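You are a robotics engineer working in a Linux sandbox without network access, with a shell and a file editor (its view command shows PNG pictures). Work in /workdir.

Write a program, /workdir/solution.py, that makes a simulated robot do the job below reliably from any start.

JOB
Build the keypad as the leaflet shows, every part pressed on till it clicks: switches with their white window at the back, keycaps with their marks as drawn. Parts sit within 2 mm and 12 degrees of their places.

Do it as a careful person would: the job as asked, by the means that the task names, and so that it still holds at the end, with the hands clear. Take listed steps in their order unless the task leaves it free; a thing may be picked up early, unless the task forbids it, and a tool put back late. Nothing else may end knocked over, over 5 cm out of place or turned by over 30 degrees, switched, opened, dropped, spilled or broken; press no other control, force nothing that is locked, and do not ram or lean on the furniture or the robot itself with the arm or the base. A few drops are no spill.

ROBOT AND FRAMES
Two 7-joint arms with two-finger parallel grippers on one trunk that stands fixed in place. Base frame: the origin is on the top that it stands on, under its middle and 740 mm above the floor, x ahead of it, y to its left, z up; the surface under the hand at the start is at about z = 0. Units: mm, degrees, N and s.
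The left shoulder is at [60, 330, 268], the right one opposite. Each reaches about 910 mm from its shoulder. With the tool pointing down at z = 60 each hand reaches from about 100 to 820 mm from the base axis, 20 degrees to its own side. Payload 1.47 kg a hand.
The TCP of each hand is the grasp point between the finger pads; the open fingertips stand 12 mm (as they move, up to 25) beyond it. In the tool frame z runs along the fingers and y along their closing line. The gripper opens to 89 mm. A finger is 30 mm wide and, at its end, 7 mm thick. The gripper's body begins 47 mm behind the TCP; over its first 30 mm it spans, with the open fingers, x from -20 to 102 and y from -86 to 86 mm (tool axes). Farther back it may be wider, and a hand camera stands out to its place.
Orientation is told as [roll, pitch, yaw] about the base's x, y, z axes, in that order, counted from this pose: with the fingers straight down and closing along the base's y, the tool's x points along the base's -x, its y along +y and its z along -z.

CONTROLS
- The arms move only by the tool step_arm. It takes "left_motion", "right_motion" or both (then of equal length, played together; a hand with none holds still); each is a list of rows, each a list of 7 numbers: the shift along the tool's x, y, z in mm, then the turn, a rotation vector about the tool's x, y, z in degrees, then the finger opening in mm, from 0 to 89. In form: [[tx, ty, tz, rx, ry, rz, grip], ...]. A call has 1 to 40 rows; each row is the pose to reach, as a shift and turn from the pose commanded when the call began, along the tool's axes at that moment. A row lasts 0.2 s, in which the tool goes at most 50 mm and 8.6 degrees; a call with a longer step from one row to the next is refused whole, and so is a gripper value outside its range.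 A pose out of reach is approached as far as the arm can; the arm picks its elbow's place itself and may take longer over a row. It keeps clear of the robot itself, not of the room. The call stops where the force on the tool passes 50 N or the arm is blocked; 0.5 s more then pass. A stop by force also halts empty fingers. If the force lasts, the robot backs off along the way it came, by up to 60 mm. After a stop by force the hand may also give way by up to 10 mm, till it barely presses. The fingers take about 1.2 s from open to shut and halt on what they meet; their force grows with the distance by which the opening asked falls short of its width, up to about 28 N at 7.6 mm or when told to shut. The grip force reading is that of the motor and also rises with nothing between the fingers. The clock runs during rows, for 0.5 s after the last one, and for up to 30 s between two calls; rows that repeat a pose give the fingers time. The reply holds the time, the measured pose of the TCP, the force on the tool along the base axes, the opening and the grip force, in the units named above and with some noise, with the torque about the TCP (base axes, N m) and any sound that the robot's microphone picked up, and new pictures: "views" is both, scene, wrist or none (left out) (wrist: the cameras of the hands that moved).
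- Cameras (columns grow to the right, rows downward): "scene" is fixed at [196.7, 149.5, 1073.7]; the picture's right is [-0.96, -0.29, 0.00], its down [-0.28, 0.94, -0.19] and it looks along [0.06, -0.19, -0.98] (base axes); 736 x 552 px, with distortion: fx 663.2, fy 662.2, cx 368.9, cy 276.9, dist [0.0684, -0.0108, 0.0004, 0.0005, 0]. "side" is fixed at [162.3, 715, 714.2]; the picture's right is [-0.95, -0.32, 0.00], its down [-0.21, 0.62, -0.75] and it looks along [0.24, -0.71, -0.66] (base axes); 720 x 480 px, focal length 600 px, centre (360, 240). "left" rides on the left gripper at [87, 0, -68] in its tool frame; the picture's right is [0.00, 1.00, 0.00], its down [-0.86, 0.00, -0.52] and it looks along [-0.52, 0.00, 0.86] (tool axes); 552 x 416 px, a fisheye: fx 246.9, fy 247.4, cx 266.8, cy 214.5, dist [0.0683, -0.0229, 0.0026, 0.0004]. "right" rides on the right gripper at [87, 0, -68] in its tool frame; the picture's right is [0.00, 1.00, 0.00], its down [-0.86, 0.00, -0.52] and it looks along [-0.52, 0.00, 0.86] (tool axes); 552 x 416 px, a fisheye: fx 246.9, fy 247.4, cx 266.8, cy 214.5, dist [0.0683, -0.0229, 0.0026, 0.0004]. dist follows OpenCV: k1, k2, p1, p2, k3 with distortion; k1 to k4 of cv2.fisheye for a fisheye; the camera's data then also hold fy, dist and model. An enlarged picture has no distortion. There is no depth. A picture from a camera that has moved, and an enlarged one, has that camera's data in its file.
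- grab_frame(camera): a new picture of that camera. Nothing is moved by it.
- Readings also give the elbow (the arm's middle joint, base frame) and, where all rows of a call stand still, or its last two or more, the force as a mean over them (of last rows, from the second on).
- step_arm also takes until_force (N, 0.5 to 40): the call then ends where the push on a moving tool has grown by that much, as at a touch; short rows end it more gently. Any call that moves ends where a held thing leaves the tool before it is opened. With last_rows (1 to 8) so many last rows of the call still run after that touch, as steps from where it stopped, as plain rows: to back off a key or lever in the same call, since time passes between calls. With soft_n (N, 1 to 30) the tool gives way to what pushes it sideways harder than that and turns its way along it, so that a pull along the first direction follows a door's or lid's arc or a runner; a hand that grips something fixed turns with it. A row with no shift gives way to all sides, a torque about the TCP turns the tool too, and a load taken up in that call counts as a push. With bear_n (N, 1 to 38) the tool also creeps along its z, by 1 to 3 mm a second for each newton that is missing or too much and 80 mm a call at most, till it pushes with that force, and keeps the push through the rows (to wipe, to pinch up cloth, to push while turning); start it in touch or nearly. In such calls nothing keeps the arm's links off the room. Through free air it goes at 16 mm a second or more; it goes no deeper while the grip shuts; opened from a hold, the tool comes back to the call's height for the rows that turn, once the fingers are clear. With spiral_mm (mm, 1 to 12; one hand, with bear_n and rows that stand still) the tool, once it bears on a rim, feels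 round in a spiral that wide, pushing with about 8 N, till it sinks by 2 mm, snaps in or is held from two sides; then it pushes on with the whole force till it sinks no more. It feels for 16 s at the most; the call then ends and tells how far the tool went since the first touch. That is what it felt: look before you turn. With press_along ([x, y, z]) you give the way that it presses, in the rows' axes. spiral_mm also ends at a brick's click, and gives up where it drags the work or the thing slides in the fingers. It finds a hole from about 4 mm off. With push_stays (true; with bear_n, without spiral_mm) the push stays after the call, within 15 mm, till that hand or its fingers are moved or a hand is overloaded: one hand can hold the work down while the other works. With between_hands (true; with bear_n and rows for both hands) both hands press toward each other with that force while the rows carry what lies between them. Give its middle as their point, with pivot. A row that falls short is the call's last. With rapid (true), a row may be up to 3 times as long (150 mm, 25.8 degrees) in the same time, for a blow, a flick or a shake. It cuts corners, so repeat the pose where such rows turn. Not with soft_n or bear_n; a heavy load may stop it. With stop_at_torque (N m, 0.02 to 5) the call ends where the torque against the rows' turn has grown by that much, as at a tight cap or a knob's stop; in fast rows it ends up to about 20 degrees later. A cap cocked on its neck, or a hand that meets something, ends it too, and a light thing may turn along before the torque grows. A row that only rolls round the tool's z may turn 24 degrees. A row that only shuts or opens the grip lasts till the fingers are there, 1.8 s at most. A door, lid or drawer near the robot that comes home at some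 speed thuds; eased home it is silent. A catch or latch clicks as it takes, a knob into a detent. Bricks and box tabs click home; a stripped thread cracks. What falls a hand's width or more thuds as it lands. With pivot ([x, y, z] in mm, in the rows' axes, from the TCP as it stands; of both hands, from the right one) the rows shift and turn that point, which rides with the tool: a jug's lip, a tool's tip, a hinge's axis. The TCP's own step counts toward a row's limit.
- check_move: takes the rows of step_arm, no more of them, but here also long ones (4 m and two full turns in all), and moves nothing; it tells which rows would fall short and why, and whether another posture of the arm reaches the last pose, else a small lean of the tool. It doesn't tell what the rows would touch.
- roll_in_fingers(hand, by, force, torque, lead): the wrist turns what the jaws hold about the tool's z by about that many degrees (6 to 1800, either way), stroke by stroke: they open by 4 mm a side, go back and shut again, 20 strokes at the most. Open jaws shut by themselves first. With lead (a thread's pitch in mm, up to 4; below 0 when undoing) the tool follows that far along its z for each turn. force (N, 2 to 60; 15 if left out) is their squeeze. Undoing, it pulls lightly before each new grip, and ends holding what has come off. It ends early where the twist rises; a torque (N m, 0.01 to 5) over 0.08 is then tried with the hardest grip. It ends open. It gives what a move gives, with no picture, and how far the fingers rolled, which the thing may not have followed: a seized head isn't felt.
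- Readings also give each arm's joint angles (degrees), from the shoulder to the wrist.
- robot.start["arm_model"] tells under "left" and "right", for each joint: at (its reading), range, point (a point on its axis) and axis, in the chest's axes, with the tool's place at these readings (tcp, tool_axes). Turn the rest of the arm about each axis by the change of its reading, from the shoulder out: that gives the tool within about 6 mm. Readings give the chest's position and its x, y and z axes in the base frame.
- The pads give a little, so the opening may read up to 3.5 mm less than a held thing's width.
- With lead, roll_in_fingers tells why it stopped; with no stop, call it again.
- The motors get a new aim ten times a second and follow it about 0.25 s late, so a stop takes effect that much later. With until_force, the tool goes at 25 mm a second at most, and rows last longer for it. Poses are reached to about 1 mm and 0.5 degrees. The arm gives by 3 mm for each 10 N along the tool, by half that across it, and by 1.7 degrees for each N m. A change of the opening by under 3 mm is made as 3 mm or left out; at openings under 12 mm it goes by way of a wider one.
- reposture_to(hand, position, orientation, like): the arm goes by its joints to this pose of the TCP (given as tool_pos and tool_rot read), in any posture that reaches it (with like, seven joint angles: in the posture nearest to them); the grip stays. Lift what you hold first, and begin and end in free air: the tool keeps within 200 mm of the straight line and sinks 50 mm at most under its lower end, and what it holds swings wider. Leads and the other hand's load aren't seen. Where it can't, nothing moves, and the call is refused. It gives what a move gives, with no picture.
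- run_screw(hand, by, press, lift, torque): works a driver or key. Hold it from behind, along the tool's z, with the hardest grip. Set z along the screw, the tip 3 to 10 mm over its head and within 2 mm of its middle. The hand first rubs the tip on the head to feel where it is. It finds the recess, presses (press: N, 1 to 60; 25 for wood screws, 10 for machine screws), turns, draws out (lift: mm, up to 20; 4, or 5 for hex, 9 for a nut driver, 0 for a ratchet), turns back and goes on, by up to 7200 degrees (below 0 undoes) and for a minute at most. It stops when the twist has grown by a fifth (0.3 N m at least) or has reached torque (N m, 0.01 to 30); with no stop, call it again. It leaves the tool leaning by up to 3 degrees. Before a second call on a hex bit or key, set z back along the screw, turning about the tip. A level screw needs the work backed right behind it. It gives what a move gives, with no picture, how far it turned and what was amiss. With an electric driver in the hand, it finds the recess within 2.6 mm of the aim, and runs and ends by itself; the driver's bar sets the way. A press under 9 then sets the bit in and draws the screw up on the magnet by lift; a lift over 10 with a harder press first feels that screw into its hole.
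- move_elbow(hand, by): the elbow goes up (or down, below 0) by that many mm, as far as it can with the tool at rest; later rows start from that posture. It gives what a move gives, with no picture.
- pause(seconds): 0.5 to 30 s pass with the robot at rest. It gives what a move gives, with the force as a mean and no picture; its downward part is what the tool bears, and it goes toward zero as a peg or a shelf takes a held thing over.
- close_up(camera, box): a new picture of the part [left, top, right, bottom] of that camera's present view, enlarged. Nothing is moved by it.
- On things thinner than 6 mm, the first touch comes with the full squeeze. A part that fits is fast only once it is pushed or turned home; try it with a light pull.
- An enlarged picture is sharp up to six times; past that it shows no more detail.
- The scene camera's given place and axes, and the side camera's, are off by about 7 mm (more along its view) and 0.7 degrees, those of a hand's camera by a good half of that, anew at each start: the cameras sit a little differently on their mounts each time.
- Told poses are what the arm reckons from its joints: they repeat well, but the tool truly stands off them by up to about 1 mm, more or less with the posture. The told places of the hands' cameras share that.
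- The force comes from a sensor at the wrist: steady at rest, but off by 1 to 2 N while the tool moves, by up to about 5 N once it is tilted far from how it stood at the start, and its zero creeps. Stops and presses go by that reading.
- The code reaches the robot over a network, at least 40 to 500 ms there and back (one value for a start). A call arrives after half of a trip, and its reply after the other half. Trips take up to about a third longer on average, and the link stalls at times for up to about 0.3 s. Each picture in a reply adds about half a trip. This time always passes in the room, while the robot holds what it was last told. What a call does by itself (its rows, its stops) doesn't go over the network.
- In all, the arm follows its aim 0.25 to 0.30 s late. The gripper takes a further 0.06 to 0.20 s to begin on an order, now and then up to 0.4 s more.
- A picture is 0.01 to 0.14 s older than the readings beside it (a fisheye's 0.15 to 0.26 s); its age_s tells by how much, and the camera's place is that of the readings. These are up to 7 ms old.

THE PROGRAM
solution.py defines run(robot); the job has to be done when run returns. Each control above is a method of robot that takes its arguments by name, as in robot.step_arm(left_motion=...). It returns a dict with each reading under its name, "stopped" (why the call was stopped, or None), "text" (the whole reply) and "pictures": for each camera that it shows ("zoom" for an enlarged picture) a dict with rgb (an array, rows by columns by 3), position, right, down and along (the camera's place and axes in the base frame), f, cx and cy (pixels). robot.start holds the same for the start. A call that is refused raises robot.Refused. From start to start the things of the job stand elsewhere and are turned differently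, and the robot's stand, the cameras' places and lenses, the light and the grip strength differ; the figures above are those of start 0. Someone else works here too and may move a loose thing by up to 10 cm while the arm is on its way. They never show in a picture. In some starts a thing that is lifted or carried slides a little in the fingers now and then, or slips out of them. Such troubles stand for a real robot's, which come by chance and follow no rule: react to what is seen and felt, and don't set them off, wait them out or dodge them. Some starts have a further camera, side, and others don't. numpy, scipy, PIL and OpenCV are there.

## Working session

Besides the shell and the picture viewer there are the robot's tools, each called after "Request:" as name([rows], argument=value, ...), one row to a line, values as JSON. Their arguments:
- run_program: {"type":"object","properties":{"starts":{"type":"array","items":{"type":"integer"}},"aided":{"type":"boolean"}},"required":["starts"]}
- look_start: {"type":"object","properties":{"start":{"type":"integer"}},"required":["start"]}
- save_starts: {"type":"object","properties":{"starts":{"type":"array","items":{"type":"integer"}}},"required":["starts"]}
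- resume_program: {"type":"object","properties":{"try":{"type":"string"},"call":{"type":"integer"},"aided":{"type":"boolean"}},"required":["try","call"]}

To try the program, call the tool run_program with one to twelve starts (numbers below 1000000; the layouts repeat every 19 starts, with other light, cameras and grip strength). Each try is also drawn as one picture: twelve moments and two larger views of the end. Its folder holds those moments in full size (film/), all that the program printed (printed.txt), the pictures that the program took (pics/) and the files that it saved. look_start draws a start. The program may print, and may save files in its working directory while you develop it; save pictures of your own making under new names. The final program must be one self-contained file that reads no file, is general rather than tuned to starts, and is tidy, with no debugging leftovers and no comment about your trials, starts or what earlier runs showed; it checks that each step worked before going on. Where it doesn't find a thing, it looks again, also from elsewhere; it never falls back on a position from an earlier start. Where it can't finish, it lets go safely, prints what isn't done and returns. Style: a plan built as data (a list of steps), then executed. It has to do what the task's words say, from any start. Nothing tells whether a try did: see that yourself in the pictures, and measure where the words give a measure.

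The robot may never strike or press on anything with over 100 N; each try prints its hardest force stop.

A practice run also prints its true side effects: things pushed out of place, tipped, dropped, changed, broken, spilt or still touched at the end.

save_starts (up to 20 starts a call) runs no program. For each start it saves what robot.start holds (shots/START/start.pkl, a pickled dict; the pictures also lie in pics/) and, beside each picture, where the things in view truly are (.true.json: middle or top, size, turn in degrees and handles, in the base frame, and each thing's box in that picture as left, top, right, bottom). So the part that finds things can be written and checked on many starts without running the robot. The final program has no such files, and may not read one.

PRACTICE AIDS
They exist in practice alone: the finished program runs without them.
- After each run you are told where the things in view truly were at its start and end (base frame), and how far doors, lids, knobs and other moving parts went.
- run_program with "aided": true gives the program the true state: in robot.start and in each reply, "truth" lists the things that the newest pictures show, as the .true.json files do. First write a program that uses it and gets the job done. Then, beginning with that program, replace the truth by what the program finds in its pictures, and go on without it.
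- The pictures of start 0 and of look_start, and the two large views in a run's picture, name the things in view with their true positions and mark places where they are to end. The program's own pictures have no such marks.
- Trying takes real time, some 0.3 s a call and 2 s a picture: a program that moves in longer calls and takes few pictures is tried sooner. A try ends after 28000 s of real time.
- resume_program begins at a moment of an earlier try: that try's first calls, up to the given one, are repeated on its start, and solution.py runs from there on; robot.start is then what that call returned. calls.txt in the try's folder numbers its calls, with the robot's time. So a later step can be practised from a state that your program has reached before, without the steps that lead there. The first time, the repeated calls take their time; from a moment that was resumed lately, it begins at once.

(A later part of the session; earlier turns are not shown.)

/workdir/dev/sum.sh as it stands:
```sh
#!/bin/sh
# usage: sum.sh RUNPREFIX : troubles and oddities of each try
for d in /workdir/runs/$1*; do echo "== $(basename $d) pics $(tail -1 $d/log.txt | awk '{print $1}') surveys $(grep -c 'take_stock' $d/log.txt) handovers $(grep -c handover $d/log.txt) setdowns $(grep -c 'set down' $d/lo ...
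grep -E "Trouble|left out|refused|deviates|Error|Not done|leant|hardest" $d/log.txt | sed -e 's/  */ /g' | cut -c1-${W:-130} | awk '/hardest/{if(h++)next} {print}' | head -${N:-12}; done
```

Request:
run_program(starts=[37,1,3,4,10], aided=true)

```text
start 37: the program ran to its end; ended at 2373 s after 1549 calls; force stops 0; side effects: none; picture: runs/037_start37/film.png
truly, at the start (base frame, mm): keypad case middle [305.0, 94.0, 26.0], turned 176.0 degrees; key switch middle [250.0, 393.0, 17.0], turned -94.0 degrees; key switch middle [285.0, 315.0, 19.0], turned 0.0 degrees; key switch middle [250.0, 190.0, 17.0], turned 69.0 degrees; key switch middle [388.0, 376.0, 16.0], turned -49.0 degrees; key switch middle [404.0, 326.0, 17.0], turned -57.0 degrees; key switch middle [408.0, 225.0, 17.0], turned 132.0 degrees; red keycap middle [358.0, -79.0, 13.0], turned 61.0 degrees; white keycap middle [247.0, 1.0, 13.0], turned 110.0 degrees; blue keycap middle [358.0, -215.0, 11.0], turned 46.0 degrees; yellow keycap middle [283.0, -187.0, 13.0], turned 29.0 degrees; grey keycap middle [320.0, -60.0, 13.0], turned 149.0 degrees; green keycap middle [166.0, -125.0, 5.0], turned -134.0 degrees; knurled knob middle [472.0, 210.0, 16.0], turned 153.0 degrees; knurled knob middle [502.0, -116.0, 16.0], turned -130.0 degrees; controller module middle [491.0, 411.0, 14.0], turned -125.0 degrees
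truly, at the end (base frame, mm): keypad case middle [306.0, 94.0, 26.0], turned 176.0 degrees; key switch middle [359.0, 132.0, 31.0], turned 176.0 degrees; key switch middle [318.0, 91.0, 31.0], turned 176.0 degrees; key switch middle [337.0, 90.0, 31.0], turned 176.0 degrees; key switch middle [321.0, 134.0, 31.0], turned 176.0 degrees; key switch middle [340.0, 133.0, 31.0], turned 176.0 degrees; key switch middle [356.0, 89.0, 31.0], turned 176.0 degrees; red keycap middle [356.0, 89.0, 42.0], turned 176.0 degrees; white keycap middle [337.0, 90.0, 42.0], turned 177.0 degrees; blue keycap middle [318.0, 91.0, 42.0], turned 176.0 degrees; yellow keycap middle [359.0, 132.0, 42.0], turned 176.0 degrees; grey keycap middle [340.0, 133.0, 42.0], turned 176.0 degrees; green keycap middle [321.0, 134.0, 42.0], turned 176.0 degrees; knurled knob middle [254.0, 132.0, 40.0], turned 75.0 degrees; knurled knob middle [284.0, 130.0, 40.0], turned 151.0 degrees; controller module middle [263.0, 67.0, 39.0], turned 176.0 degrees
 95 Trouble: TEST let go of the switch.
173 Trouble: the white cap isn't as it was.
189 Trouble: TEST let go of the white cap.
217 Trouble: the blue cap slipped out of the right hand.
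336 The keypad is built.

start 1: the program ran to its end; ended at 3739 s after 1510 calls; force stops 0; side effects: none; picture: runs/037_start1/film.png
truly, at the start (base frame, mm): keypad case middle [249.0, -1.0, 26.0], turned -36.0 degrees; key switch middle [248.0, 370.0, 8.0], turned 90.0 degrees; key switch middle [183.0, 228.0, 17.0], turned 0.0 degrees; key switch middle [179.0, 128.0, 17.0], turned -11.0 degrees; key switch middle [343.0, 294.0, 17.0], turned 54.0 degrees; key switch middle [346.0, 218.0, 17.0], turned -91.0 degrees; key switch middle [360.0, 169.0, 17.0], turned -71.0 degrees; red keycap middle [290.0, -195.0, 13.0], turned -90.0 degrees; white keycap middle [209.0, -149.0, 13.0], turned -83.0 degrees; blue keycap middle [290.0, -250.0, 13.0], turned -90.0 degrees; yellow keycap middle [176.0, -226.0, 13.0], turned 24.0 degrees; grey keycap middle [290.0, -140.0, 13.0], turned -90.0 degrees; green keycap middle [230.0, -195.0, 13.0], turned -90.0 degrees; knurled knob middle [410.0, -205.0, 16.0], turned 178.0 degrees; knurled knob middle [373.0, -324.0, 10.0], turned 12.0 degrees; controller module middle [442.0, 271.0, 14.0], turned 39.0 degrees
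truly, at the end (base frame, mm): keypad case middle [249.0, -1.0, 26.0], turned -36.0 degrees; key switch middle [199.0, -15.0, 31.0], turned -36.0 degrees; key switch middle [240.0, 8.0, 31.0], turned -36.0 degrees; key switch middle [184.0, -4.0, 31.0], turned -36.0 degrees; key switch middle [224.0, 20.0, 31.0], turned -35.0 degrees; key switch middle [209.0, 31.0, 31.0], turned -36.0 degrees; key switch middle [56.0, 3.0, 8.0], turned 12.0 degrees; red keycap middle [290.0, -195.0, 13.0], turned -90.0 degrees; white keycap middle [209.0, -149.0, 13.0], turned -83.0 degrees; blue keycap middle [290.0, -250.0, 13.0], turned -90.0 degrees; yellow keycap middle [176.0, -226.0, 13.0], turned 24.0 degrees; grey keycap middle [290.0, -140.0, 13.0], turned -90.0 degrees; green keycap middle [230.0, -195.0, 13.0], turned -90.0 degrees; knurled knob middle [410.0, -205.0, 16.0], turned 178.0 degrees; knurled knob middle [373.0, -324.0, 10.0], turned 12.0 degrees; controller module middle [442.0, 272.0, 14.0], turned 39.0 degrees
 70 Trouble: TEST let go of the switch.
115 Trouble: TEST let go of the switch.
164 Trouble: no switch is seen.
198 Trouble: no switch is seen.
412 Not done: the switch at -13, -41 mm from the case's middle.

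start 3: the program ran to its end; ended at 1463 s after 962 calls; force stops 0; side effects: none; picture: runs/037_start3/film.png
truly, at the start (base frame, mm): keypad case middle [335.0, -15.0, 26.0], turned 62.0 degrees; key switch middle [160.0, 260.0, 17.0], turned 150.0 degrees; key switch middle [170.0, 197.0, 17.0], turned 27.0 degrees; key switch middle [213.0, 118.0, 17.0], turned 15.0 degrees; key switch middle [301.0, 327.0, 17.0], turned -79.0 degrees; key switch middle [302.0, 217.0, 19.0], turned 1.0 degrees; key switch middle [327.0, 129.0, 17.0], turned 117.0 degrees; red keycap middle [266.0, -174.0, 13.0], turned 75.0 degrees; white keycap middle [211.0, -73.0, 13.0], turned -126.0 degrees; blue keycap middle [371.0, -260.0, 13.0], turned -145.0 degrees; yellow keycap middle [199.0, -262.0, 13.0], turned 161.0 degrees; grey keycap middle [293.0, -138.0, 13.0], turned -89.0 degrees; green keycap middle [214.0, -214.0, 13.0], turned -125.0 degrees; knurled knob middle [345.0, -166.0, 16.0], turned 94.0 degrees; knurled knob middle [325.0, -278.0, 16.0], turned 110.0 degrees; controller module middle [435.0, 278.0, 14.0], turned -62.0 degrees
truly, at the end (base frame, mm): keypad case middle [335.0, -15.0, 26.0], turned 62.0 degrees; key switch middle [357.0, -63.0, 31.0], turned 62.0 degrees; key switch middle [348.0, -79.0, 31.0], turned 62.0 degrees; key switch middle [310.0, -59.0, 31.0], turned 62.0 degrees; key switch middle [327.0, -26.0, 31.0], turned 63.0 degrees; key switch middle [365.0, -46.0, 31.0], turned 62.0 degrees; key switch middle [319.0, -42.0, 31.0], turned 62.0 degrees; red keycap middle [266.0, -174.0, 13.0], turned 75.0 degrees; white keycap middle [211.0, -73.0, 13.0], turned -126.0 degrees; blue keycap middle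 [371.0, -259.0, 13.0], turned -145.0 degrees; yellow keycap middle [199.0, -262.0, 13.0], turned 161.0 degrees; grey keycap middle [294.0, -138.0, 13.0], turned -89.0 degrees; green keycap middle [214.0, -214.0, 13.0], turned -125.0 degrees; knurled knob middle [345.0, -166.0, 16.0], turned 94.0 degrees; knurled knob middle [325.0, -278.0, 16.0], turned 110.0 degrees; controller module middle [435.0, 278.0, 14.0], turned -62.0 degrees
 94 Trouble: TEST let go of the switch.
124 Trouble: TEST let go of the switch.
167 Trouble: no display can be gripped.
177 Trouble: no display can be gripped.
237 Not done: the display at -32, 44 mm from the case's middle.

start 4: the program ran to its end; ended at 3381 s after 2099 calls; force stops 0; side effects: none; picture: runs/037_start4/film.png
truly, at the start (base frame, mm): keypad case middle [377.0, 15.0, 26.0], turned -174.0 degrees; key switch middle [231.0, 215.0, 17.0], turned -151.0 degrees; key switch middle [284.0, 166.0, 19.0], turned 0.0 degrees; key switch middle [272.0, 50.0, 17.0], turned 171.0 degrees; key switch middle [397.0, 226.0, 16.0], turned -103.0 degrees; key switch middle [354.0, 166.0, 19.0], turned 0.0 degrees; key switch middle [354.0, 116.0, 19.0], turned 0.0 degrees; red keycap middle [366.0, -248.0, 13.0], turned -26.0 degrees; white keycap middle [260.0, -212.0, 13.0], turned -74.0 degrees; blue keycap middle [419.0, -322.0, 13.0], turned -12.0 degrees; yellow keycap middle [254.0, -409.0, 5.0], turned -24.0 degrees; grey keycap middle [396.0, -167.0, 13.0], turned 176.0 degrees; green keycap middle [250.0, -251.0, 13.0], turned 123.0 degrees; knurled knob middle [335.0, -169.0, 16.0], turned -5.0 degrees; knurled knob middle [459.0, -286.0, 16.0], turned -177.0 degrees; controller module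 middle [325.0, 307.0, 5.0], turned -3.0 degrees
truly, at the end (base frame, mm): keypad case middle [378.0, 16.0, 26.0], turned -174.0 degrees; key switch middle [391.0, 15.0, 31.0], turned -174.0 degrees; key switch middle [429.0, 19.0, 31.0], turned -174.0 degrees; key switch middle [424.0, 62.0, 31.0], turned -174.0 degrees; key switch middle [386.0, 58.0, 31.0], turned -174.0 degrees; key switch middle [410.0, 17.0, 31.0], turned -174.0 degrees; key switch middle [405.0, 60.0, 31.0], turned -174.0 degrees; red keycap middle [429.0, 19.0, 42.0], turned -174.0 degrees; white keycap middle [410.0, 17.0, 42.0], turned -175.0 degrees; blue keycap middle [391.0, 15.0, 42.0], turned 96.0 degrees; yellow keycap middle [424.0, 62.0, 42.0], turned -174.0 degrees; grey keycap middle [434.0, -2.0, 35.0], turned -151.0 degrees; green keycap middle [250.0, -251.0, 13.0], turned 123.0 degrees; knurled knob middle [335.0, -169.0, 16.0], turned -5.0 degrees; knurled knob middle [459.0, -286.0, 16.0], turned -177.0 degrees; controller module middle [340.0, -18.0, 40.0], turned -174.0 degrees
 71 Trouble: TEST let go of the switch.
133 Trouble: TEST let go of the switch.
165 Trouble: TEST let go of the switch.
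228 Trouble: TEST let go of the white cap.
527 Not done: the grey cap at -32, -41 mm from the case's middle.

start 10: the program ran to its end; ended at 2946 s after 1777 calls; force stops 0; side effects: none; picture: runs/037_start10/film.png
truly, at the start (base frame, mm): keypad case middle [359.0, -42.0, 26.0], turned -90.0 degrees; key switch middle [282.0, 213.0, 19.0], turned 0.0 degrees; key switch middle [283.0, 163.0, 19.0], turned 0.0 degrees; key switch middle [283.0, 113.0, 19.0], turned 0.0 degrees; key switch middle [460.0, 256.0, 17.0], turned -161.0 degrees; key switch middle [393.0, 147.0, 17.0], turned 128.0 degrees; key switch middle [442.0, 56.0, 17.0], turned -9.0 degrees; red keycap middle [307.0, -220.0, 13.0], turned 135.0 degrees; white keycap middle [252.0, -94.0, 13.0], turned -174.0 degrees; blue keycap middle [363.0, -294.0, 13.0], turned -161.0 degrees; yellow keycap middle [289.0, -296.0, 13.0], turned 174.0 degrees; grey keycap middle [360.0, -174.0, 13.0], turned -80.0 degrees; green keycap middle [245.0, -249.0, 13.0], turned 36.0 degrees; knurled knob middle [384.0, 101.0, 16.0], turned 134.0 degrees; knurled knob middle [495.0, -348.0, 16.0], turned -21.0 degrees; controller module middle [376.0, 276.0, 14.0], turned 52.0 degrees
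truly, at the end (base frame, mm): keypad case middle [360.0, -42.0, 26.0], turned -90.0 degrees; key switch middle [319.0, -10.0, 31.0], turned -90.0 degrees; key switch middle [319.0, 9.0, 31.0], turned -90.0 degrees; key switch middle [362.0, -10.0, 31.0], turned -90.0 degrees; key switch middle [362.0, -29.0, 31.0], turned -90.0 degrees; key switch middle [319.0, -29.0, 31.0], turned -90.0 degrees; key switch middle [362.0, 9.0, 31.0], turned -90.0 degrees; red keycap middle [362.0, 9.0, 42.0], turned -90.0 degrees; white keycap middle [362.0, -10.0, 42.0], turned -90.0 degrees; blue keycap middle [362.0, -29.0, 42.0], turned -90.0 degrees; yellow keycap middle [319.0, 9.0, 42.0], turned -90.0 degrees; grey keycap middle [319.0, -10.0, 42.0], turned -90.0 degrees; green keycap middle [319.0, -29.0, 42.0], turned -90.0 degrees; knurled knob middle [326.0, -96.0, 40.0], turned -31.0 degrees; knurled knob middle [326.0, -66.0, 40.0], turned 167.0 degrees; controller module middle [390.0, -83.0, 39.0], turned -90.0 degrees
109 Trouble: the switch slipped out of the right hand.
132 Trouble: TEST let go of the switch.
181 Trouble: TEST let go of the controller.
223 Trouble: TEST let go of the blue cap.
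395 The keypad is built.
```

```bash
cd /workdir; N=22 W=110 dev/sum.sh 037
```

```text
== 037_start1 pics 412 surveys 10 handovers 2 setdowns 0 pecks 7 combs 46 pushes 1 cal 4/0.23 3/0.22 
 70 Trouble: TEST let go of the switch.
115 Trouble: TEST let go of the switch.
164 Trouble: no switch is seen.
198 Trouble: no switch is seen.
231 Trouble: no switch is seen.
268 Trouble: no switch is seen.
314 Trouble: no switch is seen.
344 Trouble: no switch is seen.
378 Trouble: no switch is seen.
412 Trouble: no switch is seen.
412 Not done: the switch at -13, -41 mm from the case's middle.
412 Not done: the display at -32, 44 mm from the case's middle.
412 Not done: the controller at 40, 30 mm from the case's middle.
412 Not done: the red cap at -51, 2 mm from the case's middle.
412 Not done: the white cap at -32, 2 mm from the case's middle.
412 Not done: the blue cap at -13, 2 mm from the case's middle.
412 Not done: the yellow cap at -51, -41 mm from the case's middle.
412 Not done: the grey cap at -32, -41 mm from the case's middle.
412 Not done: the green cap at -13, -41 mm from the case's middle.
412 Not done: the knob at 24, -34 mm from the case's middle.
412 Not done: the knob at 54, -34 mm from the case's middle.
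== 037_start10 pics 395 surveys 11 handovers 1 setdowns 6 pecks 17 combs 0 pushes 3 cal 4/0.16 4/0.2 
109 Trouble: the switch slipped out of the right hand.
132 Trouble: TEST let go of the switch.
181 Trouble: TEST let go of the controller.
223 Trouble: TEST let go of the blue cap.
247 Trouble: TEST let go of the yellow cap.
279 Trouble: TEST let go of the green cap.
313 Trouble: TEST let go of the knob.
343 Trouble: TEST let go of the knob.
358 Trouble: the fingers met something at the knob.
368 Trouble: the case isn't seen.
== 037_start3 pics 237 surveys 10 handovers 2 setdowns 2 pecks 6 combs 0 pushes 0 cal 4/0.15 4/0.14 
 27 refused left [ 23. -58. -2. 170. 6. 88. 20.] [ 24. -74. 34. 169. 27. 103. -16.]
 27 refused left [ 24. -66. 16. 169. 16. 95. 3.] [ 24. -74. 34. 169. 27. 103. -16.]
 27 refused left [ 25. -54. 22. 151. 18. 95. -12.] [ 24. -74. 34. 169. 27. 103. -16.]
 27 A view is left out: the left arm finds no clear way to [ 86. 230. 158.].
 94 Trouble: TEST let go of the switch.
124 Trouble: TEST let go of the switch.
167 Trouble: no display can be gripped.
177 Trouble: no display can be gripped.
187 Trouble: no display can be gripped.
197 Trouble: no display can be gripped.
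207 Trouble: no display can be gripped.
217 Trouble: no display can be gripped.
227 Trouble: no display can be gripped.
237 Trouble: no display can be gripped.
237 Not done: the display at -32, 44 mm from the case's middle.
237 Not done: the controller at 40, 30 mm from the case's middle.
237 Not done: the red cap at -51, 2 mm from the case's middle.
237 Not done: the white cap at -32, 2 mm from the case's middle.
237 Not done: the blue cap at -13, 2 mm from the case's middle.
237 Not done: the yellow cap at -51, -41 mm from the case's middle.
237 Not done: the grey cap at -32, -41 mm from the case's middle.
237 Not done: the green cap at -13, -41 mm from the case's middle.
== 037_start37 pics 336 surveys 8 handovers 4 setdowns 2 pecks 20 combs 0 pushes 1 cal 4/0.21 4/0.17 
 95 Trouble: TEST let go of the switch.
173 Trouble: the white cap isn't as it was.
189 Trouble: TEST let go of the white cap.
217 Trouble: the blue cap slipped out of the right hand.
245 Trouble: TEST let go of the yellow cap.
285 Trouble: TEST let go of the knob.
315 Trouble: TEST let go of the knob.
== 037_start4 pics 527 surveys 13 handovers 6 setdowns 3 pecks 15 combs 8 pushes 0 cal 4/0.19 4/0.21 
 71 Trouble: TEST let go of the switch.
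133 Trouble: TEST let go of the switch.
165 Trouble: TEST let go of the switch.
228 Trouble: TEST let go of the white cap.
279 Trouble: TEST let go of the blue cap.
315 Trouble: TEST let go of the grey cap.
343 Trouble: no grey cap can be gripped.
373 Trouble: no grey cap can be gripped.
404 Trouble: no grey cap can be gripped.
432 Trouble: no grey cap can be gripped.
466 Trouble: no grey cap can be gripped.
500 Trouble: no grey cap can be gripped.
527 Trouble: no grey cap can be gripped.
527 Not done: the grey cap at -32, -41 mm from the case's middle.
527 Not done: the green cap at -13, -41 mm from the case's middle.
527 Not done: the knob at 24, -34 mm from the case's middle.
527 Not done: the knob at 54, -34 mm from the case's middle.
```

```bash
cd /workdir; W=200 dev/lg 037_start4 'inspect|Trouble|pick |comb|step|refit|handover|set down|held|seated|peck' 274 345 | cut -c1-190 | head -44
```

```text
274 peck [0. 0.] [0.04 -0.2] [0.14 -0.3 0.08 -0.49 0.62 0.21] 0.7 [-1.56 -1.46 -10.29] 1
276 seated [-0.08 0.07 0.7 -0.01 -0.19 -0.37] 0.69
276 ==== step blue cap (-12.95, 2.0, 7.0)
276 pick right blue cap [418.49 -322.22 13.18] 0.23 5.0 17.36 [7.5 0. 2.07] [0. 0. -1.]
278 refit 0.86 0.79 [0.42 -0.2 -0.87 0.06 0.02 0.06]
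279 held 17.3 [0.35 0.02 0.04] [-0.14 -0.14 -0.11] 0.82 [0.81, 0.8, 0.8]
279 Trouble: TEST let go of the blue cap.
292 inspect 3 [357. 18. 34.14] blue cap 0.88 0.0 [355.72 25.3 40.59] 179.61 25.4
292 ==== step blue cap (-12.95, 2.0, 7.0)
292 pick left blue cap [355.75 25.29 35.59] 179.61 10.25 18.04 [-0. -0. 4.92] [-0. -0. 1.]
294 refit 0.82 0.82 [0.31 0.29 0.13 0.21 -0.67 0.03]
295 held 18.0 [-0.02 0.13 -0.21] [0.1 0.1 -0.25] 0.81 [0.81, 0.8, 0.81]
295 handover left [0.42 -0.91 0.] 16.44 [7.5 0. 6.06] [0. 0. -1.]
296 held 18.0 [-0.09 0. 0.13] [0.03 0.02 -0.31] 0.76 [0.75, 0.76, 0.75]
298 refit 0.69 0.67 [0.22 -0. 0.78 0.04 -3.74 0.9]
299 held 15.8 [0.26 -0.02 -0.02] [-0.11 -2.9 0.1] 0.6 [0.57, 0.57, 0.54]
301 held 15.8 [0.06 -0.02 -0.09] [-0.06 -0.11 0.02] 0.63 [0.63, 0.63, 0.63]
302 peck [0. 0.] [0. 0.02] [0.82 -0.2 0.06 -0.21 -0.17 0.08] 1.03 [2.85 -1.18 -10.47] 1
304 seated [0.19 -0.03 0.34 -0.2 -0.26 0.18] 0.74
304 ==== step yellow cap (-51.05, -40.9, 7.0)
304 pick right yellow cap [253.76 -409.04 5.04] 0.35 6.64 17.01 [-1.59 0. 5.67] [-0.26 0. -0.97]
306 refit 0.8 0.79 [-0.06 0.4 -0.37 1.07 -3.09 -1.02]
307 held 17.3 [-0.16 0.15 -0.77] [-0.37 -3.42 -0.26] 0.71 [0.7, 0.66, 0.66]
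309 held 17.3 [0.1 -0. -0.01] [-0.06 -0.02 0.05] 0.74 [0.74, 0.73, 0.74]
310 peck [0. 0.] [-0.31 -0.46] [0.53 -0.08 -0.11 -0.13 -0.06 -0.04] 0.19 [-0.31 -2.03 -10.73] 1
312 seated [0.12 0.19 0.41 -0.04 0.01 0.54] 0.86
312 ==== step grey cap (-32.0, -40.9, 7.0)
312 pick right grey cap [395.76 -167.45 13.21] 0.27 3.36 17.36 [7.5 0. 2.07] [0. 0. -1.]
314 refit 0.83 0.77 [-0.28 -0.36 0.06 -0.01 -0.86 0.12]
315 held 17.3 [-0.08 -0.08 0.] [0.22 -0.2 -0.17] 0.61 [0.61, 0.61, 0.61]
315 Trouble: TEST let go of the grey cap.
328 inspect 3 [355.5 88.5 13.] white cap 0.47 0.0 [366.02 106.2 17.38] 128.86 -0.92
331 inspect 3 [355.5 88.5 13.] white cap 0.47 0.0 [354.61 103.71 21.89] 111.99 -0.02
334 inspect 3 [321. 393. 5.] None 0.0 0.0
337 inspect 3 [355.5 -52.5 13.] white cap 0.71 0.0 [356.05 -49.06 20.77] 80.37 5.73
340 comb [377.57 15.59 30.12] [((0.64), 'grey cap', array([434., -2., 35.])), ((0.64), 'grey cap', array([434., -2., 35.])), ((0.64), 'grey cap', array([434., -2., 35.])), ((0.63), 'grey cap
343 inspect 3 [433.68 -2.43 35.33] grey cap 0.84 0.11 [433.51 -2.64 30.26] 0.31 -150.56
343 ==== step grey cap (-32.0, -40.9, 7.0)
343 Trouble: no grey cap can be gripped.
```

```bash
cd /workdir; echo '{}' > dev/cfg.json; wc -l src/*
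```

```text
     8 src/head.txt
    90 src/s1_geometry.py
   147 src/s2_shape.py
   118 src/s3_models.py
   176 src/s4_view.py
   305 src/s5_find.py
   502 src/s6_arm.py
   159 src/s7_bench.py
   239 src/s8_grips.py
   488 src/s9_build.py
  2232 total
```

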